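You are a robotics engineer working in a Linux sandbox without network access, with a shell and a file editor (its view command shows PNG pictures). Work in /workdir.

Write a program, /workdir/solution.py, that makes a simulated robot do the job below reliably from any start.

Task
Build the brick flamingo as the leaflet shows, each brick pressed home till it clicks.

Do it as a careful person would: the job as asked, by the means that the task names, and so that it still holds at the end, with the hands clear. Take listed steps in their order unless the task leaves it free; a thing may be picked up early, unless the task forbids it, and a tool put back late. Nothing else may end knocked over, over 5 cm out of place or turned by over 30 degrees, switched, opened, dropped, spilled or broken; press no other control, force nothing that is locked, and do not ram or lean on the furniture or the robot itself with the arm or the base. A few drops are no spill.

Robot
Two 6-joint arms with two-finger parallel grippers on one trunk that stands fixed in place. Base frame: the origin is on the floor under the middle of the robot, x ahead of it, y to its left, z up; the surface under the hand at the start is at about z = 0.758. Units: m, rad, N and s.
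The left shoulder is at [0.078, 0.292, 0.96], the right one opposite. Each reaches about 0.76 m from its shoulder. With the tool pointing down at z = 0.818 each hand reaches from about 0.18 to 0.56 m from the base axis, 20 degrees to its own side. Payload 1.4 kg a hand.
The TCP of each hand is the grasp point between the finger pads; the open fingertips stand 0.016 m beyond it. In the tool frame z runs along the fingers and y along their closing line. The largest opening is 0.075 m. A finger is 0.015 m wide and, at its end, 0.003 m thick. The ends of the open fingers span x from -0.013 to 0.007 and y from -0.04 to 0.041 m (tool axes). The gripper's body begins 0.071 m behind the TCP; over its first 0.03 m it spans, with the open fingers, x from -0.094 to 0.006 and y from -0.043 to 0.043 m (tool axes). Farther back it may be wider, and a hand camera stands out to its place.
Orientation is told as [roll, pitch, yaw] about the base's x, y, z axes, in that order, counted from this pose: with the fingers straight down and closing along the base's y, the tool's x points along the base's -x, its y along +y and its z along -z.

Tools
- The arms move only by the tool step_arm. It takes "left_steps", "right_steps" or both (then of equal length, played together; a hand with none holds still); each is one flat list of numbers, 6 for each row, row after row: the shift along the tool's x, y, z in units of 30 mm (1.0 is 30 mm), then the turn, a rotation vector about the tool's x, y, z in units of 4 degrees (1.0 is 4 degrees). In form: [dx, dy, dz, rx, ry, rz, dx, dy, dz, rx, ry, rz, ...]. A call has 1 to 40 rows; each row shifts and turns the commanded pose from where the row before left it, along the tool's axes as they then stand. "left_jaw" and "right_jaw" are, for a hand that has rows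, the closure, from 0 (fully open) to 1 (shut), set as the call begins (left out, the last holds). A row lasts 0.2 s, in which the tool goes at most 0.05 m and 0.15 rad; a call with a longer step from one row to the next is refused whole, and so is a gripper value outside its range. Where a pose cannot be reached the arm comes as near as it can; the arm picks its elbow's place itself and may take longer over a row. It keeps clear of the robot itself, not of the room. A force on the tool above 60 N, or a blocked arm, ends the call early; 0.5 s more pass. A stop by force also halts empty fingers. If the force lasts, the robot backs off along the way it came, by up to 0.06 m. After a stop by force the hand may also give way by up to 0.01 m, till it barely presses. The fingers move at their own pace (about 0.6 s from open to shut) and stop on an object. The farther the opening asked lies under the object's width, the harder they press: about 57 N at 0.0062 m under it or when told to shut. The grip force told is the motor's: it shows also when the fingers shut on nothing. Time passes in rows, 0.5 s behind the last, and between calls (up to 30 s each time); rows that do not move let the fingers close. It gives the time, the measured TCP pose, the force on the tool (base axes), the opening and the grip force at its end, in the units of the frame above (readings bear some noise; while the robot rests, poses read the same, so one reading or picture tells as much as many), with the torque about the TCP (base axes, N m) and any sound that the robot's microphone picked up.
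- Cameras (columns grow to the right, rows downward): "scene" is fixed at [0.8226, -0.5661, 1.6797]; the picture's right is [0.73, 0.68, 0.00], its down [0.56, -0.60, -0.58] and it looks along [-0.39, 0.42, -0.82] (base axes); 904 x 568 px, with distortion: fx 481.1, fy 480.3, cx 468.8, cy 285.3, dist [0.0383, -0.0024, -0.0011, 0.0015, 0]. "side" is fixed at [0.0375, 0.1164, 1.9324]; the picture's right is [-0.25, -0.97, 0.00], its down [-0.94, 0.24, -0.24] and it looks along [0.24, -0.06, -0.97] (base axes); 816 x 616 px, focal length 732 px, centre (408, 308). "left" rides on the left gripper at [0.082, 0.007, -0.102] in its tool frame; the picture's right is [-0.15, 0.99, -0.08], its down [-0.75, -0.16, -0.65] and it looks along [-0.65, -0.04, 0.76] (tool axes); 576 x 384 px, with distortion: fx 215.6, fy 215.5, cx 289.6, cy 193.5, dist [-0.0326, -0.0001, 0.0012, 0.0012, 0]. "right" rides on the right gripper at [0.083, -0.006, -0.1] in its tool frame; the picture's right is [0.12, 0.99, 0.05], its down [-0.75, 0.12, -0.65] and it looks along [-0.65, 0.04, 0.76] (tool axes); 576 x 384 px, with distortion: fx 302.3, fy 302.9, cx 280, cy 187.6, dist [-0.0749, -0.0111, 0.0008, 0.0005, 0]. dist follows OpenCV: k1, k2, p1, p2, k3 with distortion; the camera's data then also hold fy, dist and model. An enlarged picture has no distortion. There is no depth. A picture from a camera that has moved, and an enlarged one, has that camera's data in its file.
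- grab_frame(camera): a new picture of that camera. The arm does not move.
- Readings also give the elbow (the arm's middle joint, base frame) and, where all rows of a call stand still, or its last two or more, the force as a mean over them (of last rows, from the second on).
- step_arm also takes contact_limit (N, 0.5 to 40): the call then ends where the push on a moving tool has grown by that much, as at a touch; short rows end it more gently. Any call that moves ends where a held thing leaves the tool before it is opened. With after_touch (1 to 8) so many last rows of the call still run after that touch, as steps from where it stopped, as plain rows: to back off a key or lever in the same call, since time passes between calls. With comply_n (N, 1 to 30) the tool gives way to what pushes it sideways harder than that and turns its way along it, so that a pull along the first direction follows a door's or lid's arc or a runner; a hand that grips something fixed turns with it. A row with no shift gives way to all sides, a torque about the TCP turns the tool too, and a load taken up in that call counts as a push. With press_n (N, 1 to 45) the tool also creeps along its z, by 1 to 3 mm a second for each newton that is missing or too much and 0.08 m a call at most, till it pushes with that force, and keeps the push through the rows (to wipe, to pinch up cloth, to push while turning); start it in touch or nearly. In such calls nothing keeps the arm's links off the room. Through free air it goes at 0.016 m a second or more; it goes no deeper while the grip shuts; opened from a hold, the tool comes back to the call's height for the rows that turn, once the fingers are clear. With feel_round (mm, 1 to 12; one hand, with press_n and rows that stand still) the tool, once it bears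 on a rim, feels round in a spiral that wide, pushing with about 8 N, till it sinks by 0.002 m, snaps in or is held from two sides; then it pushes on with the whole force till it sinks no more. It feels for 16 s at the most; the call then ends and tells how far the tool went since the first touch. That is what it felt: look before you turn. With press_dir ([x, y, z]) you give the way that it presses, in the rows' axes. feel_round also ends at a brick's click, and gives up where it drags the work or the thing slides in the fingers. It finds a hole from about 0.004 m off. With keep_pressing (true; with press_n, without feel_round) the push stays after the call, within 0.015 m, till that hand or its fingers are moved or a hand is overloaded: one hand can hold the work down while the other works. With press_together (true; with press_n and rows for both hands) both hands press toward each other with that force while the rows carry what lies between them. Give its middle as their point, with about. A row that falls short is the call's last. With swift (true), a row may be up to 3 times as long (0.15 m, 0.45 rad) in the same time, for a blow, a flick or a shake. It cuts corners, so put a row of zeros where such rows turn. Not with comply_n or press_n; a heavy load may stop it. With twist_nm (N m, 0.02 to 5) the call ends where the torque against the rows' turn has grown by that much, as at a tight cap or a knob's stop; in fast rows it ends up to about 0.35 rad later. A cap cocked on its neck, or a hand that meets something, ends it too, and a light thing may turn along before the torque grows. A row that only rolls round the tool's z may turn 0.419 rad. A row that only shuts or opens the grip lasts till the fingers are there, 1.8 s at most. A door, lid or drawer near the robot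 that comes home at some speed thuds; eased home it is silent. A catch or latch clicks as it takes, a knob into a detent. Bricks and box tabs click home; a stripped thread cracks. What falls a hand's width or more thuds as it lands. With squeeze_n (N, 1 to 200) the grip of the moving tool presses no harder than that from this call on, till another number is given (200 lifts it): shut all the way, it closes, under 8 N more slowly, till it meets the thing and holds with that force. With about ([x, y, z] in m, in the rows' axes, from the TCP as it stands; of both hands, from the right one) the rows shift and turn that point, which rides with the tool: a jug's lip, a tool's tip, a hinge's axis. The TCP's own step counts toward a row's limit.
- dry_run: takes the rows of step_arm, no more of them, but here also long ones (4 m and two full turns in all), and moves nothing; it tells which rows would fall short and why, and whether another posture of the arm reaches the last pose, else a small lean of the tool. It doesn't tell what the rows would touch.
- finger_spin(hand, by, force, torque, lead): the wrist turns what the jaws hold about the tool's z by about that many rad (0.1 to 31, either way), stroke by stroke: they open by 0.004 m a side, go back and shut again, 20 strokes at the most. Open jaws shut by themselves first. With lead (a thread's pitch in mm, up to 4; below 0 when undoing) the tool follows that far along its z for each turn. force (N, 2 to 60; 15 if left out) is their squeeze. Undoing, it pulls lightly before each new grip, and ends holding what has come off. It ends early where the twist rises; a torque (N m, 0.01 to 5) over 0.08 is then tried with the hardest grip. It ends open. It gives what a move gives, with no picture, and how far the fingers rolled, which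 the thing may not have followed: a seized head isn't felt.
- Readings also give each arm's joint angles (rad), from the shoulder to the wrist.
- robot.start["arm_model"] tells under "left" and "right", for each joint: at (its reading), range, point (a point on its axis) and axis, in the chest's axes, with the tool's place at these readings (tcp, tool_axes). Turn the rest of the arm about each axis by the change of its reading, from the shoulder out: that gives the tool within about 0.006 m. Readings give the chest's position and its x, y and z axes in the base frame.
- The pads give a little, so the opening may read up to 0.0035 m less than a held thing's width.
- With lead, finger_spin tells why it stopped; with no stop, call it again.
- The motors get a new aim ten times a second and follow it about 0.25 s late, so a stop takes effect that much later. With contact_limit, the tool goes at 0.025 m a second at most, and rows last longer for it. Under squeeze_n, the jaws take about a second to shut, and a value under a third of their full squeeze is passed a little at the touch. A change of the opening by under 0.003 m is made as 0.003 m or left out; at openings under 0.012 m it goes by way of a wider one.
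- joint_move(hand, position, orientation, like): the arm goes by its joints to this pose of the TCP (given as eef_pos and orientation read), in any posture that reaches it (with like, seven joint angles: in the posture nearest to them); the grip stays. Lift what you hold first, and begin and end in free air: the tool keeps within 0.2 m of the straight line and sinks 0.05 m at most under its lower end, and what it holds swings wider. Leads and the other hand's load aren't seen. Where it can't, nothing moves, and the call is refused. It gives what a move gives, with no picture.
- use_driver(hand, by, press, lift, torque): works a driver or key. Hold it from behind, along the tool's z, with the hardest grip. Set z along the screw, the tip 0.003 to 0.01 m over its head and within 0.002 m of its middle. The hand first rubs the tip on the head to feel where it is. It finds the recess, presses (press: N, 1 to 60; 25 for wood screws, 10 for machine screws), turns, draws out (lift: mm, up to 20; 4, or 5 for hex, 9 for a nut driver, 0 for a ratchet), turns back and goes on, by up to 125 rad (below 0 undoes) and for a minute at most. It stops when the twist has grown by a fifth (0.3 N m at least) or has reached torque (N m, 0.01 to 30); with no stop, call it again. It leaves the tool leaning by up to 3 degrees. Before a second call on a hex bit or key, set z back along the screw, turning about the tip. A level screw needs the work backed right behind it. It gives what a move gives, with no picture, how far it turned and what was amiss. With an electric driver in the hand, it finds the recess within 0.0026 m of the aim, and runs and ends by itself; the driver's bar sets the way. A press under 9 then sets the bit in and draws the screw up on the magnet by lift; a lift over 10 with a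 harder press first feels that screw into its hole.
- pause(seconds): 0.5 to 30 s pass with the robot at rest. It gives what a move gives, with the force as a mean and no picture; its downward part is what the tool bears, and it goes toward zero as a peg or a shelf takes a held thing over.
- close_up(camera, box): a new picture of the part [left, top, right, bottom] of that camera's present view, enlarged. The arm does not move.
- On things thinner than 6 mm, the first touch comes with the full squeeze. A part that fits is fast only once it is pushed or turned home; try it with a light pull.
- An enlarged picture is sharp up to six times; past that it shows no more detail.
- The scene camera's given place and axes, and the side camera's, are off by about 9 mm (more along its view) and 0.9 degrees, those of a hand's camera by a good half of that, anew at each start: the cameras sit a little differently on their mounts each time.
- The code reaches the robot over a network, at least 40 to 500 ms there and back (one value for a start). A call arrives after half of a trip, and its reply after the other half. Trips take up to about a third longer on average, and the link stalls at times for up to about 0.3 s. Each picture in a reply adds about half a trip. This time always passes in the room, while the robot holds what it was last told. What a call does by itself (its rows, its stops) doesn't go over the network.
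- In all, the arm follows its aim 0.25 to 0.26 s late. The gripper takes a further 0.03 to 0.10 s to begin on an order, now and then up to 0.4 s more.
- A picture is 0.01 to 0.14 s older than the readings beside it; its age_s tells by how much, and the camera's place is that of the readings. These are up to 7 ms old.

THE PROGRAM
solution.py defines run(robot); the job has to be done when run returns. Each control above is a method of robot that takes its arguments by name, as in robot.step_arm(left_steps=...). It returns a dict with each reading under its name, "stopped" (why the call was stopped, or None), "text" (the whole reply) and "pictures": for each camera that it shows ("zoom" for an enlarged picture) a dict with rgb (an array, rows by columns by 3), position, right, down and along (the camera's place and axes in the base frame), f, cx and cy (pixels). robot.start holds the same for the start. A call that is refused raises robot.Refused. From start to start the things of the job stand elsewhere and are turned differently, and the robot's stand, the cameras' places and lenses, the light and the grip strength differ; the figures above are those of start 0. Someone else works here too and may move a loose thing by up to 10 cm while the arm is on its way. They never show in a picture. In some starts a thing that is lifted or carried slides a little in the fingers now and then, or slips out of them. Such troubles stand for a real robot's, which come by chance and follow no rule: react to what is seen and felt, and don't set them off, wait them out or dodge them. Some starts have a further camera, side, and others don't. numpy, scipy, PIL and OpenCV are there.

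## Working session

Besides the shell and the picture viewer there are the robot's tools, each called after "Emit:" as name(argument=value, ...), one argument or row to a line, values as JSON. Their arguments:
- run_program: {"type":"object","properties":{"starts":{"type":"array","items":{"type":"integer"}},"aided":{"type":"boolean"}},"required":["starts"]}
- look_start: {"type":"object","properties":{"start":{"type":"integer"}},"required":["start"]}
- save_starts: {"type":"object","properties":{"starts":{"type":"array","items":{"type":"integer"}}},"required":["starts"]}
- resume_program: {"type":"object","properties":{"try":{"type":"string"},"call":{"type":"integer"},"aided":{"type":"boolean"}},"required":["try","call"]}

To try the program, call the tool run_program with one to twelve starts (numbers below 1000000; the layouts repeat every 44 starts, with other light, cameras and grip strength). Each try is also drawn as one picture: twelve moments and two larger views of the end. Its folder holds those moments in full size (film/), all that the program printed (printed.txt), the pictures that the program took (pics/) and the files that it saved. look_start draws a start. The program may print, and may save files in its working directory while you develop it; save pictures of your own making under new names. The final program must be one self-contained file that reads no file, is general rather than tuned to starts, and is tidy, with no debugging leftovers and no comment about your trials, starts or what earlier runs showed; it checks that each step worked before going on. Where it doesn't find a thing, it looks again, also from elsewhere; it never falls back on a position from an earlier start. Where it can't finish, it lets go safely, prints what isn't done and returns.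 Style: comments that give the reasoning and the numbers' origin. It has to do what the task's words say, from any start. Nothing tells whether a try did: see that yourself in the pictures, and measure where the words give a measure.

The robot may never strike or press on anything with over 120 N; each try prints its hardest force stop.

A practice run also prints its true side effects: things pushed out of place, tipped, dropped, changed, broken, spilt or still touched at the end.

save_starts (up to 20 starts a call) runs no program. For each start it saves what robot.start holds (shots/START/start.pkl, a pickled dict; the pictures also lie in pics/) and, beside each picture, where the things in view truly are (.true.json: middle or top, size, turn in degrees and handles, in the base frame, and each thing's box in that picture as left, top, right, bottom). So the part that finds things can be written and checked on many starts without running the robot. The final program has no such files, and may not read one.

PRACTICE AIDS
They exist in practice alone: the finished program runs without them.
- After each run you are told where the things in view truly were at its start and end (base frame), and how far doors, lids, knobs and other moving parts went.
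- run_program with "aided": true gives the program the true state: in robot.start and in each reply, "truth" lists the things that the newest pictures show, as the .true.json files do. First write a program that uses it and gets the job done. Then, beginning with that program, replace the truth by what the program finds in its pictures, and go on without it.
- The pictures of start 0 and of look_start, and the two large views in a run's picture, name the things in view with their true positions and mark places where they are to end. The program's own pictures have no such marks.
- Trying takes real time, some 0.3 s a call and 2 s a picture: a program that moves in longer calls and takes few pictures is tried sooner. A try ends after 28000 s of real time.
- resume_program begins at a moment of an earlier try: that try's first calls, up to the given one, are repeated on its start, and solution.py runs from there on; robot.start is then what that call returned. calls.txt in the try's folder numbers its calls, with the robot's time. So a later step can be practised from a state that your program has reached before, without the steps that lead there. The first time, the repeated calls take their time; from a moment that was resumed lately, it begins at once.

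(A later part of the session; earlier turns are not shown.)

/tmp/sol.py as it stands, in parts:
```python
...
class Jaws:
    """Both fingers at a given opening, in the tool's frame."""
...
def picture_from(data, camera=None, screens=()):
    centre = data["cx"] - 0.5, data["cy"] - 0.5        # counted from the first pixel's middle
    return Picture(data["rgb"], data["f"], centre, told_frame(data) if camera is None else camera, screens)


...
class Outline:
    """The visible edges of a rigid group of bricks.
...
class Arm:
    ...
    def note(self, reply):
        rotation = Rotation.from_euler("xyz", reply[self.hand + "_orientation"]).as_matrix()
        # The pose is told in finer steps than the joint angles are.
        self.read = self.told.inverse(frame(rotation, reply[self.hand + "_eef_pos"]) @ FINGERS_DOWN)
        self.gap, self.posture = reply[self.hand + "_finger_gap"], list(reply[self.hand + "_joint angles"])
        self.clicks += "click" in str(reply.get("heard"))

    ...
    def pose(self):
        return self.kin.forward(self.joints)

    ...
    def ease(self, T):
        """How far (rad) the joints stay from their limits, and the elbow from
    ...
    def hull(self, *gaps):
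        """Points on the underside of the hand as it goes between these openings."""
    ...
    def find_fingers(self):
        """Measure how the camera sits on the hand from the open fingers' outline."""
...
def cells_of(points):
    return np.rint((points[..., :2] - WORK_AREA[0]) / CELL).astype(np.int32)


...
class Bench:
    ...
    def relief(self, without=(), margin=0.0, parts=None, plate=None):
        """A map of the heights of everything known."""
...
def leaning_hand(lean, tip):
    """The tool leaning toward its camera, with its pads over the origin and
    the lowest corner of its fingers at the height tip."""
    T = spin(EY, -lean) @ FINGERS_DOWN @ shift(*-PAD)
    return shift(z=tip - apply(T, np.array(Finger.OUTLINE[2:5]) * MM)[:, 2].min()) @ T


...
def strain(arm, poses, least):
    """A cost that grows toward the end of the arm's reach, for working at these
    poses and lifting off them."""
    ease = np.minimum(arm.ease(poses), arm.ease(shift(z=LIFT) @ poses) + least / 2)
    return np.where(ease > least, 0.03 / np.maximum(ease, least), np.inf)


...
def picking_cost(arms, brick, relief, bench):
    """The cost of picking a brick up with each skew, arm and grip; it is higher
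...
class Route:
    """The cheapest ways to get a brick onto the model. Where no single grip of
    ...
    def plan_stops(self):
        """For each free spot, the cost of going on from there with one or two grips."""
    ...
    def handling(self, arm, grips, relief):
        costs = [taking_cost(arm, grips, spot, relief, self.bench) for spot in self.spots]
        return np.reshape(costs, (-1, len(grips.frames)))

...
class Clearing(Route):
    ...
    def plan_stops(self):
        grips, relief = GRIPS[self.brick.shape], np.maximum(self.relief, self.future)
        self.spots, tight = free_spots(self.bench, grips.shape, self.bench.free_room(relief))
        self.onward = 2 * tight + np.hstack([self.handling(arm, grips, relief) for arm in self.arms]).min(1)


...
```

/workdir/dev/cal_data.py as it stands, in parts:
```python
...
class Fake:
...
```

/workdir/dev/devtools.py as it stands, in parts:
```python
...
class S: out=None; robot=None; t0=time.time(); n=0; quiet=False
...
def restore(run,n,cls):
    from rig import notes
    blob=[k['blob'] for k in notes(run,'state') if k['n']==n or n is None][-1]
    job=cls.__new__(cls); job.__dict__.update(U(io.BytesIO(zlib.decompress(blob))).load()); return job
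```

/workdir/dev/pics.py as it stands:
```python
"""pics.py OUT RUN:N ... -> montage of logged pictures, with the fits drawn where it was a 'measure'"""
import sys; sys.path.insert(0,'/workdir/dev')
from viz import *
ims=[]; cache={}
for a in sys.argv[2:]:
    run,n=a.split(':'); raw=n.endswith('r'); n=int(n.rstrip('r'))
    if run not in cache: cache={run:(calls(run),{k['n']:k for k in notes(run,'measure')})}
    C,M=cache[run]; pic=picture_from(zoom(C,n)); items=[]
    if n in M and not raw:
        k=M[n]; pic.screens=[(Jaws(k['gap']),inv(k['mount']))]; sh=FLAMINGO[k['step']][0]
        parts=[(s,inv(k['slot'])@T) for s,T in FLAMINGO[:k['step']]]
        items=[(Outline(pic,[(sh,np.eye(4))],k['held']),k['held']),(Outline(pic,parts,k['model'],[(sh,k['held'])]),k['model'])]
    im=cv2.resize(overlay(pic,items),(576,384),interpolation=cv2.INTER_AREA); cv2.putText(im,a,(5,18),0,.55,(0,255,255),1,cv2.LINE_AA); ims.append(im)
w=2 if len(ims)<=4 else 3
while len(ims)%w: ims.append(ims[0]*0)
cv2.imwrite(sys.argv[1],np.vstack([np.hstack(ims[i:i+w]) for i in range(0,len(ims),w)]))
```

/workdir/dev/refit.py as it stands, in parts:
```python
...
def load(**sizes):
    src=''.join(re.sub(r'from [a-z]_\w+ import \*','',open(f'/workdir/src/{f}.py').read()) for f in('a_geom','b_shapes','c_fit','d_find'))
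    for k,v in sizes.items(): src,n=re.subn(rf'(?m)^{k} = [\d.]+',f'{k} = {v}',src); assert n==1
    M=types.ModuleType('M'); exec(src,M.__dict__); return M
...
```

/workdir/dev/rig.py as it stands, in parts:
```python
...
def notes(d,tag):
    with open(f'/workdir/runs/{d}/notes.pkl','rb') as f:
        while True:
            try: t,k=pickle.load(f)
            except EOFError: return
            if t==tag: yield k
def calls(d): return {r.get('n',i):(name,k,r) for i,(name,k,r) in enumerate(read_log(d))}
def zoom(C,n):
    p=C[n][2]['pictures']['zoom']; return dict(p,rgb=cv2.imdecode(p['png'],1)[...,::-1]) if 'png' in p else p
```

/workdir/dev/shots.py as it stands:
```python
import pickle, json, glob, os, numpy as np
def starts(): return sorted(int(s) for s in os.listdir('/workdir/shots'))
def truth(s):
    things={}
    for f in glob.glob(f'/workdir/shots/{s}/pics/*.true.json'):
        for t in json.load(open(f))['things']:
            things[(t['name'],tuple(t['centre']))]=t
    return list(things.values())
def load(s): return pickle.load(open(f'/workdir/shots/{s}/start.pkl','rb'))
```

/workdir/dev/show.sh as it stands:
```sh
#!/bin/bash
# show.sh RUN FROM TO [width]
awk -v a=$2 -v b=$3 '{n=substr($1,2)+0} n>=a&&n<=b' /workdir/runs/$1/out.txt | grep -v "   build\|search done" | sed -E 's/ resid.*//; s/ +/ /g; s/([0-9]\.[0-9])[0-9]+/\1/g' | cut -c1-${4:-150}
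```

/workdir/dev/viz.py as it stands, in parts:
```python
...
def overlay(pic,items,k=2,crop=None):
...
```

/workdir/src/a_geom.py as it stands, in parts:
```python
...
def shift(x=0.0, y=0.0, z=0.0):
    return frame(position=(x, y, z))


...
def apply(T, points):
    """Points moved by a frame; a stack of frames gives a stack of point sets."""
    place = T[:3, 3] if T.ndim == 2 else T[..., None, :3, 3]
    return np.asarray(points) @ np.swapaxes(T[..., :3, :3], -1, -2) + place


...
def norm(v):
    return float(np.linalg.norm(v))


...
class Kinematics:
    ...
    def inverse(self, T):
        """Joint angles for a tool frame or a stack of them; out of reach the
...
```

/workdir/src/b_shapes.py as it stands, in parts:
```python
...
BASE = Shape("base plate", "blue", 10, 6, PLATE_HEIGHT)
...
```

```bash
cd /workdir && grep -a "slide plan\|facing\|leaflet\|calibrated" runs/027_start32/out.txt | head -8 | cut -c1-200; dev/show.sh 027_start32 330 400 170 | grep -v "measure\|state" | head -60; cat /tmp/top.py | head -30; cat dev/mapview.py
```

```text
#35 calibrated [0.99 1.38 1.24 0.45 0.62 0.97 0.98 0.39 0.66 1.30 1.24 1.06] [542 62 763] 81.3 ([-0.22 -0.13 0.18 1.47 2.54 -0.62] [-0.17 0.02 -0.00 -0.81 -0.40 -1.87])
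#61 leaflet [630 108] 15 15.2 9.4
#110 facing [4.07 1.03 0.67 1.11 0.86 1.25 2.57 1.80 1.64 3.03 1.64 3.35 3.89 inf 3.90]
#110 facing [0.34 0.85 1.00 1.02 1.13 1.44 1.71 2.36 2.39 2.90 3.86 4.95 4.02 inf 4.17]
#110    slide plan 0.529 [0.00 0.00 0.00] 0.529 20 0
#145    slide plan 0.531 [0.00 0.00 0.00] 0.531 20.9 0
#179    slide plan 0.53 [0.00 0.00 0.00] 0.53 20.4 0
#209    slide plan 0.53 [0.00 0.00 0.00] 0.53 20.3 0
#332 settled [-0.2 0.1 0.5]
#335 hold 0.9 [-0.3 0.1 -0.1 0.1 -1.1 0.1] 30.8
#335 deliver [inf] 7.6
#335 put left white slope [366 372 763] 120
#337 hold 0.9 [-0.1 0.1 -0.3 0.3 -0.1 -0.1] 30.8
#338 landed [-0.3 -0.2 3.2 0.1 -0.3 -0.2]
#341 slide plan 0.5 [0.0 0.0 0.0] 0.5 21.1 0
#341 plan (3.8)
#341 pick left white slope [366 373 768] lean [20] twist 0 pad [-3.0 -0.0 13] [-0.0 0.6 0.3 -0.7 0.3 -1.0]
#343 again white slope 0.8 True [-0.2 -0.5 0.8] 1.1 ((white slope 105)) 105
#345 down 1.0 [-0.3 1.9 -0.8] [-1.4 -0.4 2.2]
#346 settled [0.4 0.2 0.2]
#349 hold 0.9 [0.0 0.3 -0.5 0.8 -0.8 0.3] 30.9
#349 deliver [inf] 7.7
#349 put left white slope [366 372 763] 120
#351 hold 0.9 [-0.0 -0.0 -0.0 0.0 -0.0 -0.0] 30.9
#352 landed [-1.3 0.8 3.3 0.2 -0.0 -0.2]
#355 slide plan 0.5 [0.0 0.0 0.0] 0.5 21.1 0
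#355 plan (3.8)
#355 pick left white slope [365 371 768] lean [20] twist 0 pad [-3.0 -0.0 13] [-0.0 0.6 0.3 -0.7 0.3 -0.9]
#357 again white slope 0.8 True [-0.7 0.0 1.5] 1.2 ((white slope 103)) 103
#359 down 0.9 [0.4 -0.2 -1.5] [-1.6 0.4 4.6]
#363 settled [0.4 -0.2 -1.1]
#366 hold 0.9 [0.4 0.3 1.0 0.8 -0.9 0.1] 30.8
#366 deliver [inf] 7.9
#366 put left white slope [366 372 763] 120
#368 hold 0.9 [0.0 0.0 0.0 0.0 -0.0 -0.0] 30.8
#369 landed [0.7 1.7 3.4 0.1 -0.2 -0.0]
#372 slide plan 0.5 [0.0 0.0 0.0] 0.5 21.1 0
#372 plan (3.8)
#372 pick left white slope [363 372 768] lean [20] twist 0 pad [-3.0 -0.0 13] [-0.0 0.6 0.3 -0.7 0.3 -0.9]
#374 again white slope 0.8 True [-1.3 -0.2 0.1] 1.4 ((white slope 106)) 106
#376 down 0.9 [1.5 -1.3 -0.2] [-3.1 0.5 2.4]
#380 settled [-0.8 -0.1 -0.7]
#383 hold 0.9 [-0.8 0.3 0.5 0.9 -0.7 -0.0] 30.8
#383 deliver [inf] 7.7
#383 put left white slope [366 372 763] 120
#385 hold 0.9 [0.0 0.0 0.0 0.0 -0.0 -0.0] 30.8
#386 landed [1.5 2.6 3.4 0.0 -0.0 0.1]
#389 slide plan 0.5 [0.0 0.0 0.0] 0.5 21.1 0
#389 plan (3.8)
#389 pick left white slope [362 372 768] lean [20] twist 0 pad [-3.0 -0.0 13] [-0.0 0.6 0.3 -0.7 0.3 -0.9]
#391 again white slope 0.8 True [-0.8 -1.3 0.9] 1.1 ((white slope 106)) 106
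#393 down 0.9 [0.8 0.1 -0.5] [-3.1 -0.7 2.8]
#397 settled [1.0 0.7 -0.1]
#400 hold 0.9 [0.7 0.2 0.5 0.6 -0.8 0.0] 30.8
#400 deliver [inf] 7.7
#400 put left white slope [366 372 763] 120
import sys; sys.path.insert(0,'/workdir/dev')
from cal_data import *
from viz import *
import shots
ims=[]
for s in map(int,sys.argv[1:]):
    st=shots.load(s); p=st['pictures'].get('side') or st['pictures']['scene']; pic=picture_from(undistorted(p,2))
    pl=[T for sh,T in truth(s) if sh is BASE][0]
    P=lattice(np.arange(.72,.14,-.0015),np.arange(.39,-.39,-.0015),[pl[2,3]+.005]).reshape(-1,520,3)
    im=np.ascontiguousarray(sample(pic.rgb,pic.project(apply(inv(pic.camera),P)))[...,::-1]).astype(np.uint8)
    uv=lambda x,y:(int((.39-y)/.0015),int((.72-x)/.0015))
    for y in(.3,-.3): cv2.circle(im,uv(.06,y),int(.47/.0015),(0,255,0),1)
    for sh,T in truth(s): cv2.polylines(im,[cv2.convexHull(np.int32([uv(*c[:2]) for c in apply(T,sh.corners)]))],True,(255,0,0),1)
    cv2.putText(im,str(s),(5,20),0,.7,(0,255,255),2); ims.append(im)
cv2.imwrite('/tmp/a.png',np.vstack([np.hstack(ims[i:i+3]) for i in range(0,len(ims),3)]))
from viz import *
from g_bench import *
def mapview(B,colours,extra=None,w=800):
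    im=colours[...,::-1].copy(); im[B.clutter>0]=(im[B.clutter>0]*.4+np.array([0,0,150])).astype(np.uint8)
    cv2.drawContours(im,cv2.findContours(B.top,cv2.RETR_EXTERNAL,cv2.CHAIN_APPROX_SIMPLE)[0],-1,(255,255,0),1)
    for s in B.fixed[:1]+B.fixed[-1:]: cv2.polylines(im,[cv2.convexHull(cells_of(s))],True,(255,0,0),2)
    for sh,T in [(b.shape,b.pose) for b in B.loose]+[(BASE,B.plate)]+(extra or []): cv2.polylines(im,[cv2.convexHull(cells_of(apply(T,sh.corners)))],True,(0,255,0),2)
    im=np.ascontiguousarray(im.transpose(1,0,2)[::-1,::-1]); return cv2.resize(im,(w,w*im.shape[0]//im.shape[1]),interpolation=cv2.INTER_AREA)
```

```bash
cd /workdir && cat > dev/st.py <<'E'
"""offline state loader"""
import sys; sys.path.insert(0,'/workdir/dev')
from cal_data import *
from viz import *
import devtools, k_build
from k_build import *
def state(run,n,C=None):
    devtools.S.robot=Fake(C or {0:read_first(run)}); j=devtools.restore(run,n,Builder); devtools.S.robot=None; return j
def read_first(run):
    with open(f'/workdir/runs/{run}/log.pkl','rb') as f: return pickle.load(f)
def mapview(run,B,extra=None,w=900,crop=None):
    colours=list(notes(run,'chart'))[-1]['colours']
    im=colours[...,::-1].copy(); im[B.clutter>0]=(im[B.clutter>0]*.4+np.array([0,0,150])).astype(np.uint8)
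    cv2.drawContours(im,cv2.findContours(B.top,cv2.RETR_EXTERNAL,cv2.CHAIN_APPROX_SIMPLE)[0],-1,(255,255,0),1)
    for s in B.fixed[:1]: cv2.polylines(im,[cv2.convexHull(cells_of(s))],True,(255,0,0),2)
    for sh,T in [(b.shape,b.pose) for b in B.loose]+[(BASE,B.plate)]+(extra or []): cv2.polylines(im,[cv2.convexHull(cells_of(apply(T,sh.corners)))],True,(0,255,0),2)
    im=np.ascontiguousarray(im.transpose(1,0,2)[::-1,::-1]); return cv2.resize(im,(w,w*im.shape[0]//im.shape[1]),interpolation=cv2.INTER_AREA)
E
grep -n "class Fake" -A8 dev/cal_data.py; cat > /tmp/a.py <<'E'
import sys; sys.path.insert(0,'/workdir/dev')
from st import *
ims=[]
for run,n in (('027_start32',110),('027_start4',None)):
    j=state(run,n); ims.append(mapview(run,j.bench,w=1100))
cv2.imwrite('/tmp/a.png',np.vstack(ims))
E
python3 /tmp/a.py
```

```text
7:class Fake:
8-    def __init__(s,C): s.C=C; s.start=C[0][2]
9-    def close_up(s,**k): return {'pictures':{'zoom':zoom(s.C,s.n)}}
10-def truth(start):
11-    out={}
12-    import glob
13-    for f in glob.glob(f'/workdir/shots/{start}/pics/*.true.json'):
14-        d=json.load(open(f)); d=d if isinstance(d,list) else d['things']
15-        for t in d:
```

View /tmp/a.png

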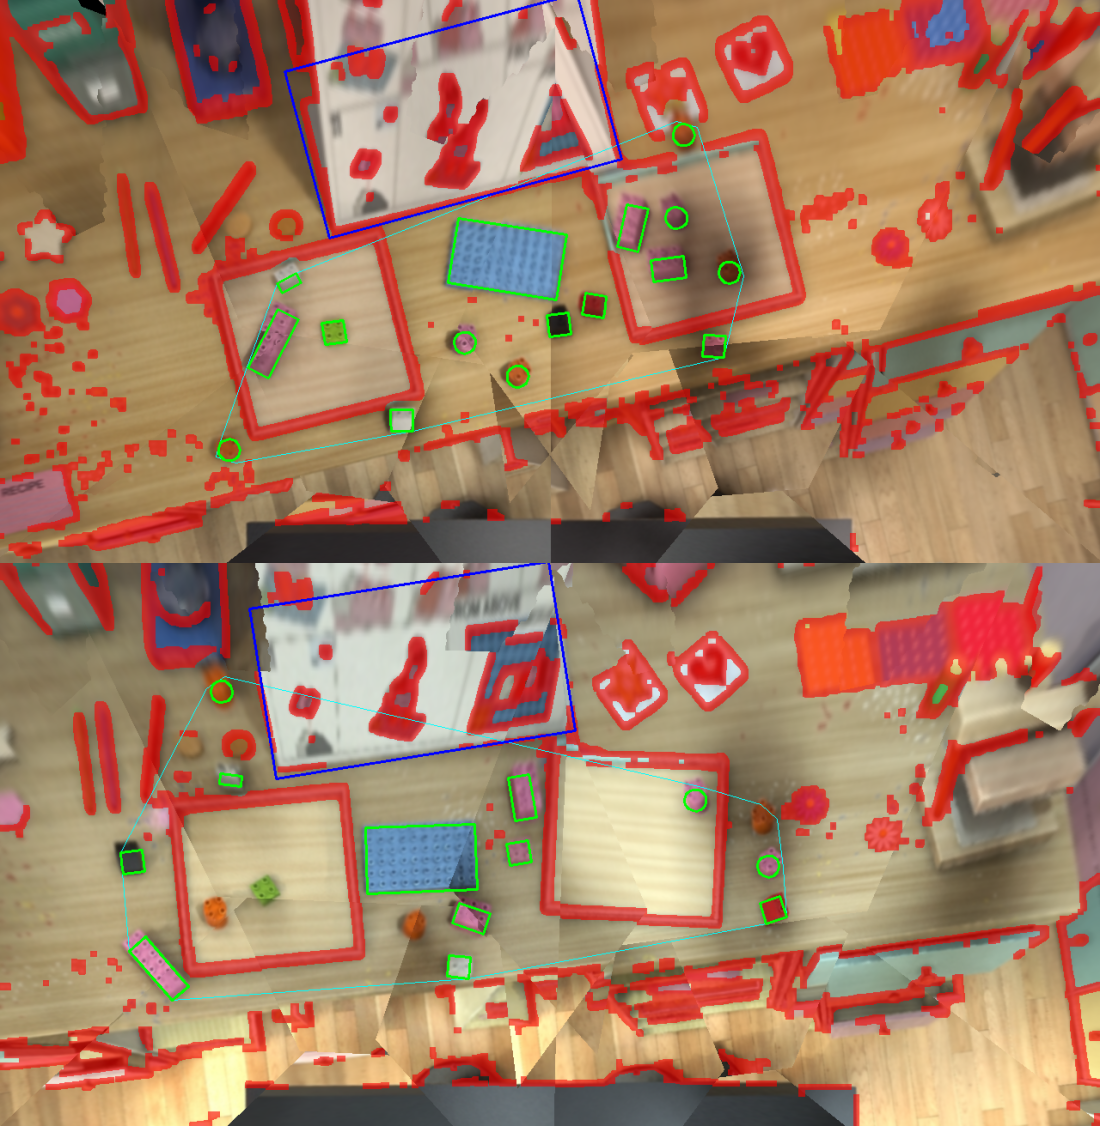

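```bash
cd /workdir && cat /tmp/reach.py; cat > /tmp/a.py <<'E'
import sys; sys.path.insert(0,'/workdir/dev')
from st import *
j=state('027_start4',None); B=j.bench
b=[b for b in B.loose if b.shape is ORANGE_ROUND][0]; print(b.pose[:3,3],B.table,[T[:3,3] for s,T in truth(4) if s is ORANGE_ROUND])
arm=j.arms[0]; g=GRIPS[b.shape]; print(arm.kin.base,arm.offsets/DEG)
e=arm.ease(b.pose@g.frames); e2=arm.ease(shift(z=LIFT)@b.pose@g.frames)
for i in np.argsort(-e)[:6]: print(e[i],e2[i],g.lean[i]/DEG,g.pad[i],arm.kin.inverse(b.pose@g.frames[i]))
print(picking_cost(j.arms,b,B.relief([b]),B).min())
for r in np.arange(.62,.72,.01):
    T=shift(*arm.kin.base[:2],B.table)@shift(r)
    print(round(r,2),strain(arm,T@g.frames,.02).min())
E
python3 /tmp/a.py
```

```text
import sys,time; sys.path.insert(0,'/workdir/dev'); t=time.time()
from cal_data import *
print('import',time.time()-t)
import shots
class R: pass
seen={}
for s in shots.starts(): seen.setdefault(s%44,s)
def setup(s):
    r=R(); r.start=shots.load(s); arms=[Arm(r,h) for h in('left','right')]; tr=truth(s)
    b=Bench(); b.plate=[T for sh,T in tr if sh is BASE][0]; b.table=b.plate[2,3]; b.fixed=[]
    b.loose=[Brick(sh,T) for sh,T in tr if sh is not BASE]
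    b.top=paint(blank_map(),np.vstack([apply(T,sh.sole) for sh,T in tr]),1)
    return b,arms
if __name__=='__main__':
  for l,s in sorted(seen.items()):
    b,arms=setup(s); t=time.time(); move,cl=best_slide(b,arms); t1=time.time(); w=[c.brick.shape.name for c in walled_in(b,arms)]; t2=time.time()
    hard=[]
    for br in b.loose:
        c=picking_cost(arms,br,b.relief(without=[br]),b).min((1,2))
        if c.min()>4: hard.append((br.shape.name,br.pose[:2,3].round(2).tolist(),int(c.argmin()),round(float(c.min()),1)))
    if hard or w or move.any(): print(l,len(b.loose),(move[:2]*100).round(),len(cl),w,hard,'%.1f %.1f'%(t1-t,t2-t1))
[0.73 0.48 0.76] 0.7554916907233667 [array([0.39, 0.2 , 0.76]), array([0.73, 0.47, 0.76]), array([0.41, 0.48, 0.76]), array([ 0.55, -0.31,  0.76])]
[0.07 0.3  0.96] [ 0.43 -0.18  0.36  1.16  0.78  2.36]
0.13567413124215888 0.12481119892497951 50.99999999999999 [0.   0.   0.02] [ 0.25  1.34 -0.88 -1.35  0.05  0.04]
0.1353697406622697 0.1224649468611786 50.99999999999999 [0.   0.   0.02] [ 0.25  1.34 -0.88 -1.35  0.05  0.04]
0.1348537891998811 0.11986893779734233 50.99999999999999 [0.   0.   0.02] [ 0.25  1.33 -0.88 -1.34  0.05  0.04]
0.10700207359257409 0.09405698921706686 50.99999999999999 [0.   0.   0.02] [ 0.3   1.37 -0.94 -1.31 -0.19 -0.15]
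0.10660375420522607 0.09128012798331588 50.99999999999999 [0.   0.   0.02] [ 0.3   1.36 -0.94 -1.3  -0.19 -0.15]
0.10596443686339165 0.08819917988440497 50.99999999999999 [0.   0.   0.02] [ 0.3   1.36 -0.94 -1.29 -0.19 -0.15]
4.081707790914034
0.62 0.06201697445600107
0.63 0.0671146844274323
0.64 0.07355952707410793
0.65 0.08205221539032431
0.66 0.0939222856519586
0.67 0.11208265793186988
0.68 0.14459457137257223
0.69 0.22707183492404118
0.7 inf
0.71 inf
```

```bash
cd /workdir && cat > /tmp/a.py <<'E'
import sys; sys.path.insert(0,'/workdir/dev')
from st import *
j=state('027_start4',None); B=j.bench
b=[b for b in B.loose if b.shape is ORANGE_ROUND][0]
arm=j.arms[0]; g=GRIPS[b.shape]
rs=np.arange(.1,.8,.005)
for lean in (-38,-20,0,10,20,30,38,45,51,57,62,70):
    e=np.array([arm.ease(shift(*arm.kin.base[:2],B.table)@shift(r)@leaning_hand(lean*DEG,.0085)) for r in rs]); ok=rs[e>.02]
    T=leaning_hand(lean*DEG,.0085)
    print(lean,ok.min(),ok.max(), 'lowest non-finger', apply(T,arm.hull(.03,.045))[:,2].min())
r=Route(B,j.arms,b); r.plan_stops()
tk=picking_cost(j.arms,b,r.relief,B)[0,0]
print(np.isfinite(tk).sum(), g.lean[np.isfinite(tk)]/DEG)
h=r.handling(arm,g,r.relief)
for s,o,hh in zip(r.spots,r.onward,h): print(s[:2,3],round(norm((s[:3,3]-arm.kin.base)[:2]),2),round(o,1),hh[np.isfinite(tk)].min())
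E
python3 /tmp/a.py
```

```text
-38 0.1 0.30500000000000016 lowest non-finger 0.007980616402498954
-20 0.1 0.40000000000000024 lowest non-finger 0.00843159597133487
0 0.1 0.4850000000000003 lowest non-finger 0.0085
10 0.1 0.5300000000000004 lowest non-finger 0.00837844627563315
20 0.13000000000000003 0.5700000000000004 lowest non-finger 0.008260585899672036
30 0.18000000000000008 0.6150000000000004 lowest non-finger 0.008150000000000001
38 0.22500000000000012 0.6500000000000005 lowest non-finger 0.008069036967272038
45 0.2550000000000001 0.6750000000000005 lowest non-finger 0.008005025253169418
51 0.27500000000000013 0.6950000000000005 lowest non-finger 0.005758012742577038
57 0.29500000000000015 0.7150000000000005 lowest non-finger -0.010790868967231908
62 0.3300000000000002 0.7300000000000005 lowest non-finger -0.02537224310935741
70 0.41500000000000026 0.7450000000000006 lowest non-finger -0.048120787001328214
3 [51. 51. 51.]
[0.38 0.05] 0.4 3.9 inf
[ 0.47 -0.06] 0.54 4.4 inf
[ 0.52 -0.06] 0.58 8.1 inf
[0.37 0.01] 0.41 4.1 inf
[ 0.57 -0.06] 0.62 9.0 inf
[ 0.47 -0.12] 0.58 7.9 inf
[0.35 0.19] 0.31 3.8 inf
[ 0.55 -0.11] 0.63 8.0 inf
[0.44 0.06] 0.44 4.2 inf
[ 0.37 -0.04] 0.45 4.3 inf
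[ 0.46 -0.19] 0.63 8.1 inf
[ 0.52 -0.17] 0.65 8.2 inf
[0.59 0.13] 0.55 4.8 inf
[0.58 0.2 ] 0.52 4.0 inf
[0.4  0.34] 0.34 3.8 inf
[0.34 0.08] 0.35 4.6 inf
[0.5  0.35] 0.43 3.8 inf
[ 0.58 -0.16] 0.69 9.0 inf
[0.39 0.44] 0.36 3.8 inf
[0.41 0.17] 0.37 4.9 inf
[0.5  0.46] 0.46 3.7 inf
[ 0.53 -0.3 ] 0.76 8.4 inf
[0.43 0.59] 0.46 4.0 inf
```

```bash
cd /workdir && dev/show.sh 027_start17 470 560 170 | grep -v "measure\|state" | head -50; dev/show.sh 027_start20 236 300 170 | grep -v "state" | head -50
```

```text
#471 BUILT 9
#471 plan (1.4)
#471 pick right red slope [458 -109 770] lean [0.0] twist 0 pad [-3.0 0.0 13] [0.4 1.0 -0.4 -0.5 -0.0 -0.1]
#473 again red slope 0.7 True [2.0 3.1 1.3] 0.1 ((red slope 120)) 120
#475 down 0.9 [-2.3 1.3 -2.0] [0.5 -2.5 6.0]
#479 settled [-0.4 -1.0 0.7]
#480 INTERRUPTED the fingers did not shut on the sides of the red slope
#482 plan (4.3)
#482 pick right red slope [458 -104 769] lean [0.0] twist 0 pad [-3.0 0.0 13] [0.4 1.0 -0.5 -0.5 -0.0 -0.1]
#484 again red slope 0.6 True [-1.1 2.7 0.2] 0.3 ((red slope 115)) 116
#486 down 0.9 [0.5 0.3 -0.2] [-2.4 -0.3 8.5]
#490 settled [-1.1 -1.7 7.1]
#490 INTERRUPTED something keeps the fingers from the red slope
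#492 plan (6.1)
#492 pick left red slope [458 -101 769] lean [20] twist 0 pad [-3.0 -0.0 13] [-0.9 1.1 -0.7 -0.5 0.3 -1.9]
#496 again red slope 0.7 True [3.3 -0.7 1.7] 0.7 ((red slope 115)) 115
#498 down 0.9 [-0.3 -0.0 0.5] [0.8 -0.3 3.6]
#501 settled [0.5 -0.3 0.7]
#502 INTERRUPTED the fingers did not shut on the sides of the red slope
#504 plan (7.1)
#504 pick right red slope [461 -102 771] lean [0.0] twist 0 pad [-3.0 0.0 20] [0.4 1.0 -0.5 -0.4 -0.0 -0.1]
#508 again red slope 0.6 True [-2.3 0.5 -2.2] 0.5 ((red slope 118)) 118
#510 down 0.9 [-0.9 1.9 0.1] [0.2 -1.2 0.3]
#513 settled [0.3 0.1 0.3]
#514 INTERRUPTED the fingers did not shut on the sides of the red slope
#516 plan (7.1)
#516 pick left red slope [457 -100 769] lean [30] twist 0 pad [-3.0 0.0 16] [-0.8 1.2 -0.8 -0.5 0.4 1.0]
#520 again red slope 0.8 True [3.4 1.7 1.3] 0.9 ((red slope 126)) 126
#522 down 0.9 [-0.6 -0.1 0.6] [0.8 0.7 0.6]
#523 settled [-0.7 -0.5 0.6]
#524 INTERRUPTED the fingers did not shut on the sides of the red slope
#526 plan (8.6)
#526 pick left red slope [460 -98 771] lean [10] twist 0 pad [-3.0 -0.0 13] [-0.9 1.2 -0.9 -0.3 0.1 -1.9]
#528 again red slope 0.7 True [-0.6 3.6 -1.3] 0.4 ((red slope 98)) 98
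#530 down 0.9 [-0.8 -1.5 0.2] [-0.4 2.4 9.3]
#534 settled [4.2 -7.2 6.5]
#534 INTERRUPTED something keeps the fingers from the red slope
#536 plan (9.8)
#536 pick right red slope [459 -96 770] lean [0.0] twist 0 pad [-3.0 0.0 13] [0.4 1.0 -0.5 -0.5 -0.0 -0.2]
#540 again red slope 0.6 True [-2.0 -0.9 -1.1] 0.6 ((red slope 123)) 123
#542 down 0.9 [1.1 -1.3 -0.0] [-1.9 1.1 3.7]
#544 settled [-0.1 0.6 -0.3]
#547 hold 0.9 [0.8 0.0 0.9 -0.2 0.3 0.0] 30.8
#547 deliver [0.9] inf
#549 attach right red slope [0.7 0.8 -0.4 -0.3 -0.0 -1.8] lean 0.4
#551 hold 1.0 [-0.0 -0.0 0.0 -0.0 -0.0 -0.0] 30.8
#554 hover 0 miss 9.9 [9.6 0.3 4.2 -0.8 -0.4 -0.9]
#556 hover 1 miss 1.2 [1.1 -0.2 4.1 -0.0 0.0 0.1]
#558 hover 2 miss 0.6 [0.2 -0.5 4.1 0.2 0.2 -0.2]
#559 landed
#240 new black slope [395 513 763] -21.8 0
#240 facing [0.4 0.7 0.7 0.8 0.9 2.6 2.3 1.8 1.4 2.9 1.4 2.3 2.6 2.5 3.9]
#240 facing [1.1 1.0 0.5 1.2 0.6 2.3 1.6 2.5 1.1 3.1 1.1 3.3 3.9 4.3 3.9]
#240 slide plan 0.5 [-20 80 0.0] 0.4 13 0
#240 slide [-20 80 0.0] left 2.2 [-8.0 -8.0 16] 12
#243 over plate 0.2 [6.1 5.3 2.6 -0.7 0.4 -0.4]
#246 slid to [525 -2.4 762] -86.1
#246 facing [0.4 0.8 0.9 0.9 1.0 2.6 2.4 1.8 1.4 2.9 2.3 2.3 4.0 2.9 4.0]
#246 facing [1.4 1.2 0.6 1.6 0.7 2.5 1.6 2.8 1.1 3.1 1.2 3.6 4.0 4.5 4.0]
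#246 slide plan 0.5 [-20 80 0.0] 0.4 13.4 0
#246 slide [-20 80 0.0] left 2.5 [-8.0 -8.0 16] 12
#249 over plate 0.8 [-1.5 2.9 3.4 0.3 -0.2 -0.7]
#254 on plate [1.3 -3.2 4.6 0.5 0.3 0.1]
#255 pinched 40.3 [1.6 -3.1 4.7 0.5 0.3 0.1]
#261 slid to [503 62 762] -85.7
#261 facing [0.2 0.3 0.5 0.3 0.5 0.8 0.7 1.1 0.8 1.2 1.0 3.0 2.5 4.3 3.9]
#261 facing [2.9 0.4 0.3 0.4 0.3 0.8 1.7 0.8 0.4 1.1 0.5 1.1 1.5 1.3 1.4]
#261 slide plan 0.4 [0.0 0.0 0.0] 0.4 5.5 0
#261 plan (4.4)
#261 pick left green 2x2 plate [470 313 764] lean [20] twist 0 pad [0.0 0.0 12] [0.0 0.5 0.3 -1.2 0.1 0.4]
#263 again green 2x2 plate 0.8 True [-1.1 1.9 3.2] 0.6 ((green 2x2 plate 140)) 140
#265 down 0.9 [-0.5 -0.6 -1.3] [-0.3 0.8 2.4]
#266 settled [-0.4 -0.8 -0.5]
#267 INTERRUPTED the fingers did not shut on the sides of the green 2x2 plate
#269 slide plan 0.4 [0.0 0.0 0.0] 0.4 5.5 0
#269 plan (4.4)
#269 pick left green 2x2 plate [468 314 766] lean [20] twist 0 pad [0.0 0.0 12] [0.1 0.6 0.2 -0.9 -0.3 -1.1]
#271 again green 2x2 plate 0.9 True [-0.5 -3.7 0.0] 0.5 ((green 2x2 plate 142)) 142
#273 down 0.8 [-0.3 -2.3 0.2] [0.1 3.1 1.5]
#274 settled [-0.1 0.3 -0.9]
#275 INTERRUPTED the fingers did not shut on the sides of the green 2x2 plate
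#277 slide plan 0.4 [0.0 0.0 0.0] 0.4 5.5 0
#277 plan (7.2)
#277 pick left green 2x2 plate [467 308 766] lean [20] twist 0 pad [0.0 0.0 12] [0.0 0.6 0.2 -0.9 -0.3 -1.1]
#279 again green 2x2 plate 0.8 True [1.4 1.7 1.2] 0.4 ((green 2x2 plate 139)) 139
#281 down 0.8 [-0.5 -0.0 -0.9] [-0.0 0.1 3.5]
#284 settled [0.1 0.6 -0.5]
#285 INTERRUPTED the left arm stopped: stopped in row 2 (left hand): the held thing left the tool; the commanded pose is now the measured one
#287 slide plan 0.4 [0.0 0.0 0.0] 0.4 5.5 0
#287 plan (7.3)
#287 pick left green 2x2 plate [468 309 767] lean [20] twist 0 pad [0.0 0.0 12] [0.0 0.5 0.3 -1.2 0.1 0.4]
#290 again green 2x2 plate 0.9 True [-1.8 8.5 0.5] 0.7 ((green 2x2 plate 142)) 142
#292 down 0.9 [-0.2 2.4 -0.8] [-1.0 -2.5 2.5]
#294 settled [-0.2 0.0 -0.6]
#295 INTERRUPTED the fingers did not shut on the sides of the green 2x2 plate
#297 slide plan 0.4 [0.0 0.0 0.0] 0.4 5.5 0
#297 plan (7.9)
#297 pick left green 2x2 plate [466 320 766] lean [0.0] twist 0 pad [0.0 0.0 9.5] [0.1 0.6 0.2 -0.8 -0.0 1.9]
#299 again green 2x2 plate 0.9 True [-4.2 -0.4 -0.8] 0.4 ((green 2x2 plate 148)) 148
```

```bash
cd /workdir && cat > /tmp/a.py <<'E'
import sys,re,glob; sys.path.insert(0,'/workdir/dev')
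from rig import *
for d in sorted(glob.glob('/workdir/runs/027*')):
    t=open(d+'/out.txt').read(); ns=[int(n) for n in re.findall(r'#(\d+) INTERRUPTED the (?:fingers did not|.*left the tool)',t)]
    if not ns: continue
    C=calls(d.split('/')[-1])
    for n in ns:
        name,k,r=C[n]; h=[x for x in k if x.endswith('steps')][0][:-6]
        print(d[-8:],n,[(C[m][2][h+'_finger_gap'],C[m][2][h+'_gripper_force'],round(C[m][2]['time_s']-C[m-1][2]['time_s'],1)) for m in (n-1,n,n+1)])
E
python3 /tmp/a.py; python3 dev/pics.py /tmp/a.png 027_start17:475 027_start17:486 027_start20:265 027_start20:243; grep -a "no longer" -B2 runs/027*/out.txt | grep -a "again" | cut -c10-200
```

```text
_start17 480 [(0.0447, 0.2, 1.0), (0.037, 58.9, 1.2), (0.042, 0.0, 1.2)]
_start17 502 [(0.0447, 0.0, 1.0), (0.037, 58.9, 1.3), (0.0419, 0.1, 1.2)]
_start17 514 [(0.0449, 0.1, 1.0), (0.0368, 59.1, 1.2), (0.0419, 0.1, 1.2)]
start17/out.txt-#760    again pink 2x2 plate 0.0498 False [-13 -1.55 7.42] 8.09 () -85.7
start18/out.txt-#342    again white slope 0.0132 False [-7.06 1.89 0.88] 2.5 () -15.6
start18/out.txt-#654    again black slope 0.487 False [1.65 -0.73 -0.19] 0.808 () 111
start20/out.txt-#565    again pink 2x4 brick -0.0191 False [0.16 0.64 -3.09] 6.94 () -130
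start20/out.txt-#682    again red slope -0.0806 False [-1.52 -4.73 5.30] 2.33 () -4.88
start20/out.txt-#719    again pink round brick 0.057 False [-5.70 7.36 13] 3.17 () -49.2
start20/out.txt-#774    again pink 2x3 brick 0.281 False [-12 2.53 7.10] 12 () -15.1
start20/out.txt-#784    again pink 2x3 brick 0.201 False [9.96 7.41 6.16] 4.56 () -22.6
start20/out.txt-#821    again white 1x2 brick 0.337 False [-1.23 5.30 11] 8.42 () 8.3
start32/out.txt-#245    again orange round brick 0.0956 False [-0.54 0.95 1.97] 7.01 () -47.1
start33/out.txt-#266    again orange round brick 0.0736 False [6.37 -6.47 -14] 0.455 () -47.6
start33/out.txt-#318    again pink 2x6 brick 0.716 False [5.31 -4.24 0.75] 1.02 () 199
start33/out.txt-#324    again pink 2x6 brick 0.369 False [-0.03 11 4.17] 1.55 () 83
start57/out.txt-#177    again orange round brick 0.0321 False [-5.17 -0.34 4.68] 4.66 () -73.3
start58/out.txt-#675    again pink 2x3 brick 0.00363 False [-0.56 5.84 8.06] 2.61 () -148
start6/out.txt-#598    again black slope 0.752 False [-1.27 1.09 -0.20] 0.404 ((white slope 135)) 135Traceback (most recent call last):
  File "/tmp/a.py", line 9, in <module>
    print(d[-8:],n,[(C[m][2][h+'_finger_gap'],C[m][2][h+'_gripper_force'],round(C[m][2]['time_s']-C[m-1][2]['time_s'],1)) for m in (n-1,n,n+1)])
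                                                                                                  ~~~~~~~~~^^^^^^^^^^
KeyError: 'time_s'
```

View /tmp/a.png

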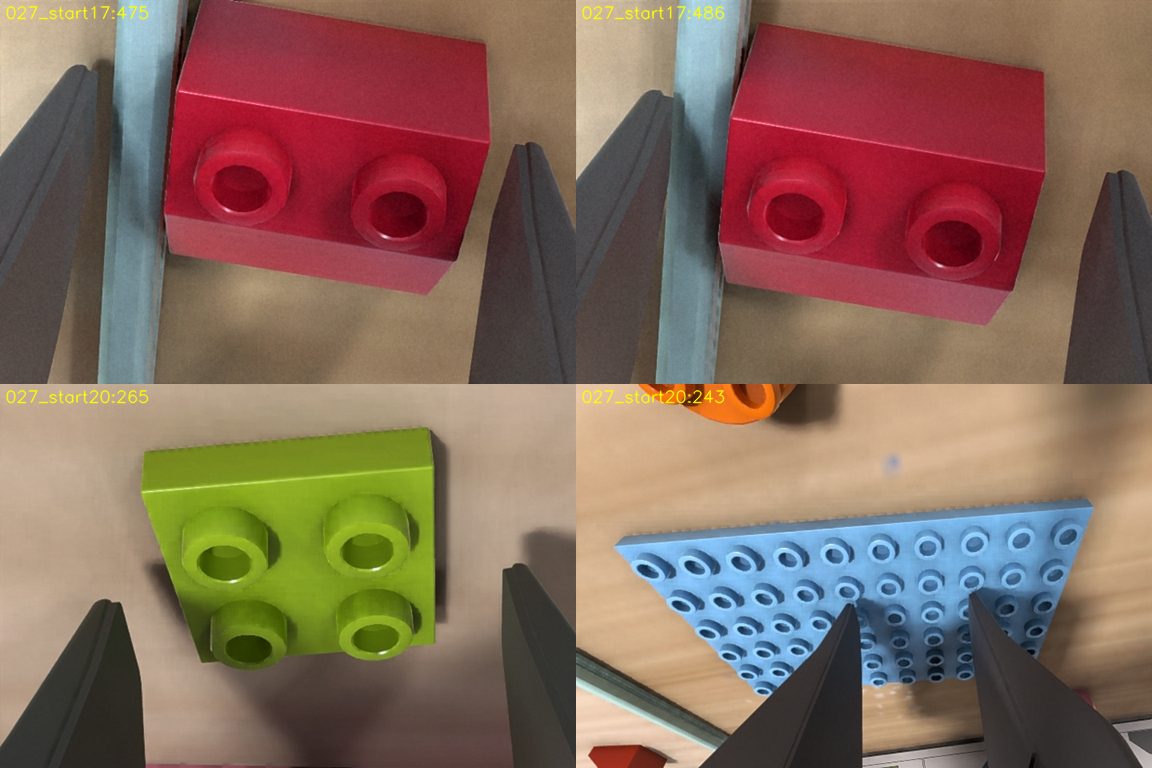

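```bash
cd /workdir && grep -a "fingers 0\|fingers -\|calibrated" runs/027*/out.txt | sed -E 's/runs.027_//; s/.out.txt//; s/([0-9]\.[0-9])[0-9]+/\1/g' | cut -c1-230; cat > /tmp/a.py <<'E'
import sys,re,glob; sys.path.insert(0,'/workdir/dev')
from rig import *
C=calls('027_start20')
for n in (267,275,285,295): print(C[n][2]['left_finger_gap'],C[n][2]['left_gripper_force'])
E
python3 /tmp/a.py; dev/show.sh 027_start20 299 320 150 | grep -v state
```

```text
start16:#37 calibrated [0.5 1.3 1.6 0.7 0.9 0.8 0.9 0.5 0.8 0.8 0.8 0.9] [567 60 758] 84 ([-0.1 -0.0 0.4 -0.2 1.4 0.9] [-0.6 0.1 -0.0 2.4 -0.4 -1.4])
start17:#37 calibrated [1.0 1.1 0.8 0.7 0.5 1.1 0.7 0.5 0.6 0.6 0.5 0.9] [386 43 770] -63 ([0.4 0.1 0.2 1.0 -0.9 2.1] [-0.3 0.0 0.3 -1.5 0.9 -1.6])
start18:#34 calibrated [2.0 1.7 2.4 0.7 1.7 0.8 2.2 0.7 0.5 1.0 1.2 1.2] [513 16 758] -80.7 ([0.0 0.0 0.2 -2.7 2.3 -1.5] [-0.1 0.0 0.1 0.1 -0.1 -1.7])
start20:#3 left fingers 0.6 [2.1 4.2 16 -0.3 0.0 0.3]
start20:#36 calibrated [1.2 1.3 2.0 1.4 0.7 0.8 1.4 1.0 1.0 0.9 0.6 1.1] [522 -4.4 759] -86.2 ([0.4 -0.0 0.0 4.4 1.7 -0.2] [-0.3 0.2 0.2 1.9 0.3 2.6])
start21:#36 calibrated [1.2 1.7 0.7 1.2 0.8 0.6 3.8 0.6 0.8 1.7 1.1 0.6] [453 -130 760] 76.4 ([0.7 0.4 -0.1 -0.6 -1.0 -0.1] [-0.6 -0.2 0.3 -3.4 1.7 -1.1])
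start32:#35 calibrated [0.9 1.3 1.2 0.4 0.6 0.9 0.9 0.3 0.6 1.3 1.2 1.0] [542 62 763] 81.3 ([-0.2 -0.1 0.1 1.4 2.5 -0.6] [-0.1 0.0 -0.0 -0.8 -0.4 -1.8])
start33:#34 calibrated [0.3 1.6 1.0 0.9 1.0 0.8 1.4 1.2 0.5 1.0 1.8 1.5] [516 38 757] -70.6 ([0.5 0.0 0.1 2.5 0.6 -2.1] [0.2 -0.2 0.0 -1.0 -1.8 2.3])
start4:#37 calibrated [0.9 0.5 0.6 0.8 1.1 0.5 1.0 1.4 0.2 1.2 1.0 0.7] [492 188 755] -86.9 ([0.4 -0.1 0.3 1.1 0.7 2.3] [0.0 0.2 -0.0 1.1 -0.7 -4.0])
start57:#37 calibrated [0.6 1.4 0.6 1.2 1.5 0.9 1.6 1.4 1.2 0.8 0.4 1.2] [364 143 764] -89.9 ([0.2 -0.0 0.0 2.9 0.9 0.5] [-0.4 0.0 0.0 -1.8 1.3 -1.0])
start58:#37 calibrated [2.2 2.7 0.6 0.9 1.8 1.4 1.4 0.6 0.9 0.7 6.7 1.4] [392 88 751] 83.5 ([-0.0 -0.0 0.0 -1.9 0.5 -1.1] [-0.3 0.1 0.1 1.0 -0.2 2.2])
start6:#35 calibrated [0.2 0.9 1.8 0.7 0.7 1.0 1.1 1.4 1.1 0.4 0.3 0.9] [459 27 760] -74.2 ([0.3 -0.0 0.1 -1.0 -1.1 -3.2] [-0.4 0.2 0.1 0.9 0.6 0.8])
start8:#37 calibrated [1.0 1.0 1.1 0.6 0.5 1.7 2.1 0.9 1.1 2.2 1.9 0.8] [545 69 753] -79.6 ([0.8 -0.0 -0.0 -0.8 -2.1 0.6] [-0.1 0.3 -0.1 1.8 -1.4 -0.7])
0.0 38.3
0.0 35.7
0.0 35.0
0.0 37.0
#299 again green 2x2 plate 0.9 True [-4.2 -0.4 -0.8] 0.4 ((green 2x2 plate 148)) 148
#301 down 0.9 [0.3 0.6 -0.1] [-1.4 -0.2 2.1]
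#305 settled [3.4 -0.3 1.7]
#306 INTERRUPTED the fingers did not shut on the sides of the green 2x2 plate
#308 plan (9.1)
#308 pick left green 2x2 plate [462 321 765] lean [10] twist 0 pad [0.0 -0.0 9.8] [0.1 0.9 -0.3 -0.4 -0.0 0.3]
#310 again green 2x2 plate 0.6 True [7.0 -2.2 -0.0] 5.9 ((green 2x2 plate 106)) 106
#312 down 0.8 [-0.3 0.2 0.9] [-1.7 -1.0 1.2]
#313 settled [-0.1 -0.3 -0.6]
#316 hold 0.8 [-0.7 -0.4 -1.1 -1.2 -7.4 -0.1] 24.3
#316 deliver [inf inf inf inf] 7.7
#316 put left green 2x2 plate [390 -72 759] 30
#318 hold 0.9 [0.1 -0.1 0.1 -0.8 0.1 0.2] 24.3
#319 landed [-0.4 -0.0 3.2 -0.1 0.1 -0.0]
```

```bash
cd /workdir && grep -aE "(left|right) fingers" runs/02[3-7]*/out.txt | sed -E 's/runs.//; s/.out.txt//' | cut -c1-130; cat > /tmp/a.py <<'E'
import sys; sys.path.insert(0,'/workdir/dev')
from st import *
C=calls('027_start20'); F=Fake(C); F.n=3
arm=Arm(F,'left'); arm.note(C[2][2]); m0=arm.mount.copy()
pic=picture_from(zoom(C,3)); parts=[(Jaws(arm.gap),np.eye(4))]
arm.find_fingers()
ims=[overlay(pic,[(Outline(pic,parts,inv(m)),inv(m))]) for m in (m0,arm.mount)]
cv2.imwrite('/tmp/a.png',np.hstack([cv2.resize(i,(750,500)) for i in ims]))
E
python3 /tmp/a.py
```

```text
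023_start13:#3 left fingers 1.11 [2.82 -1.77 -7.07 0.13 -0.27 -0.49]
023_start13:#6 right fingers 1.19 [0.11 0.47 -1.29 0.06 0.32 0.25]
023_start14:#3 left fingers 1.08 [4.98 3.43 2.41 -0.08 0.01 0.19]
023_start14:#6 right fingers 1.15 [-3.70 1.19 4.81 0.12 0.31 0.52]
023_start25:#3 left fingers 1.13 [4.97 1.91 -8.65 -0.02 -0.03 -0.47]
023_start25:#6 right fingers 1.18 [0.43 3.38 6.75 -0.03 -0.02 0.54]
023_start9:#3 left fingers 1.13 [0.17 -1.68 -3.33 -0.06 -0.30 0.44]
023_start9:#6 right fingers 1.14 [-1.53 -0.90 -0.87 -0.06 0.11 0.35]
024_start13:#3 left fingers 1.14 [2.83 -1.77 -7.09 0.12 -0.28 -0.50]
024_start13:#6 right fingers 1.2 [0.11 0.44 -1.30 0.04 0.32 0.24]
024_start14:#3 left fingers 1.11 [5.00 3.40 2.40 -0.10 -0.00 0.21]
024_start14:#6 right fingers 1.15 [-3.70 1.19 4.81 0.12 0.31 0.52]
024_start25:#3 left fingers 1.12 [4.98 1.92 -8.65 -0.01 -0.03 -0.47]
024_start25:#6 right fingers 1.16 [0.43 3.37 6.74 -0.04 -0.01 0.53]
024_start26:#3 left fingers 1.16 [5.71 -2.76 0.01 -0.13 0.09 0.22]
024_start26:#6 right fingers 1.19 [2.14 -0.07 -4.32 0.01 0.18 0.28]
024_start3:#3 left fingers 1.13 [-5.78 -2.24 2.24 -0.17 -0.11 -0.48]
024_start3:#6 right fingers 1.2 [0.98 0.11 -5.06 -0.08 0.08 0.32]
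024_start9:#3 left fingers 1.14 [0.16 -1.70 -3.33 -0.07 -0.30 0.44]
024_start9:#6 right fingers 1.15 [-1.54 -0.86 -0.86 -0.04 0.11 0.35]
027_start16:#3 left fingers 1.23 [1.85 -3.22 -6.28 0.11 -0.05 0.50]
027_start16:#6 right fingers 1.09 [-4.00 -1.14 3.62 -0.17 0.03 0.05]
027_start17:#3 left fingers 1.15 [-0.29 6.09 0.52 -0.13 -0.10 -0.28]
027_start17:#6 right fingers 1.19 [1.48 -3.33 -5.14 -0.05 0.05 -0.51]
027_start18:#3 left fingers 1.12 [0.42 -0.54 11 -0.10 -0.04 0.38]
027_start18:#6 right fingers 1.18 [-5.25 1.78 -0.46 -0.00 0.19 0.46]
027_start20:#3 left fingers 0.641 [2.14 4.28 16 -0.31 0.08 0.33]
027_start20:#6 right fingers 1.19 [-2.16 -1.98 -7.34 0.03 0.11 0.18]
027_start21:#3 left fingers 1.19 [-5.77 -2.32 2.81 -0.02 -0.24 -0.05]
027_start21:#6 right fingers 1.12 [-3.58 3.82 3.40 -0.29 -0.01 -0.23]
027_start32:#3 left fingers 1.13 [-4.43 3.18 -1.83 0.09 -0.07 -0.05]
027_start32:#6 right fingers 1.17 [-4.12 -0.60 -0.86 -0.07 -0.06 -0.08]
027_start33:#3 left fingers 1.16 [0.34 -1.76 -2.62 0.12 -0.15 0.31]
027_start33:#6 right fingers 1.13 [1.52 -1.59 -1.01 0.02 0.01 0.32]
027_start4:#3 left fingers 1.13 [6.58 -5.18 -0.16 0.16 -0.21 -0.22]
027_start4:#6 right fingers 1.19 [0.08 -0.55 -9.27 0.04 0.01 0.28]
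027_start57:#3 left fingers 1.16 [4.19 -2.57 -2.32 -0.02 0.05 0.09]
027_start57:#6 right fingers 1.17 [4.30 -0.57 0.16 0.08 -0.05 -0.02]
027_start58:#3 left fingers 1.09 [-1.58 -1.55 3.00 -0.09 -0.10 -0.54]
027_start58:#6 right fingers 1.09 [-3.77 -0.46 -6.01 -0.01 0.10 0.37]
027_start6:#3 left fingers 1.1 [2.03 0.00 8.25 -0.09 0.05 0.03]
027_start6:#6 right fingers 1.21 [-0.61 -0.51 3.80 0.21 0.09 0.80]
027_start8:#3 left fingers 1.17 [-1.65 -0.31 -6.99 -0.02 -0.29 0.16]
027_start8:#6 right fingers 1.17 [-1.88 -5.19 -0.21 0.01 0.05 0.15]
```

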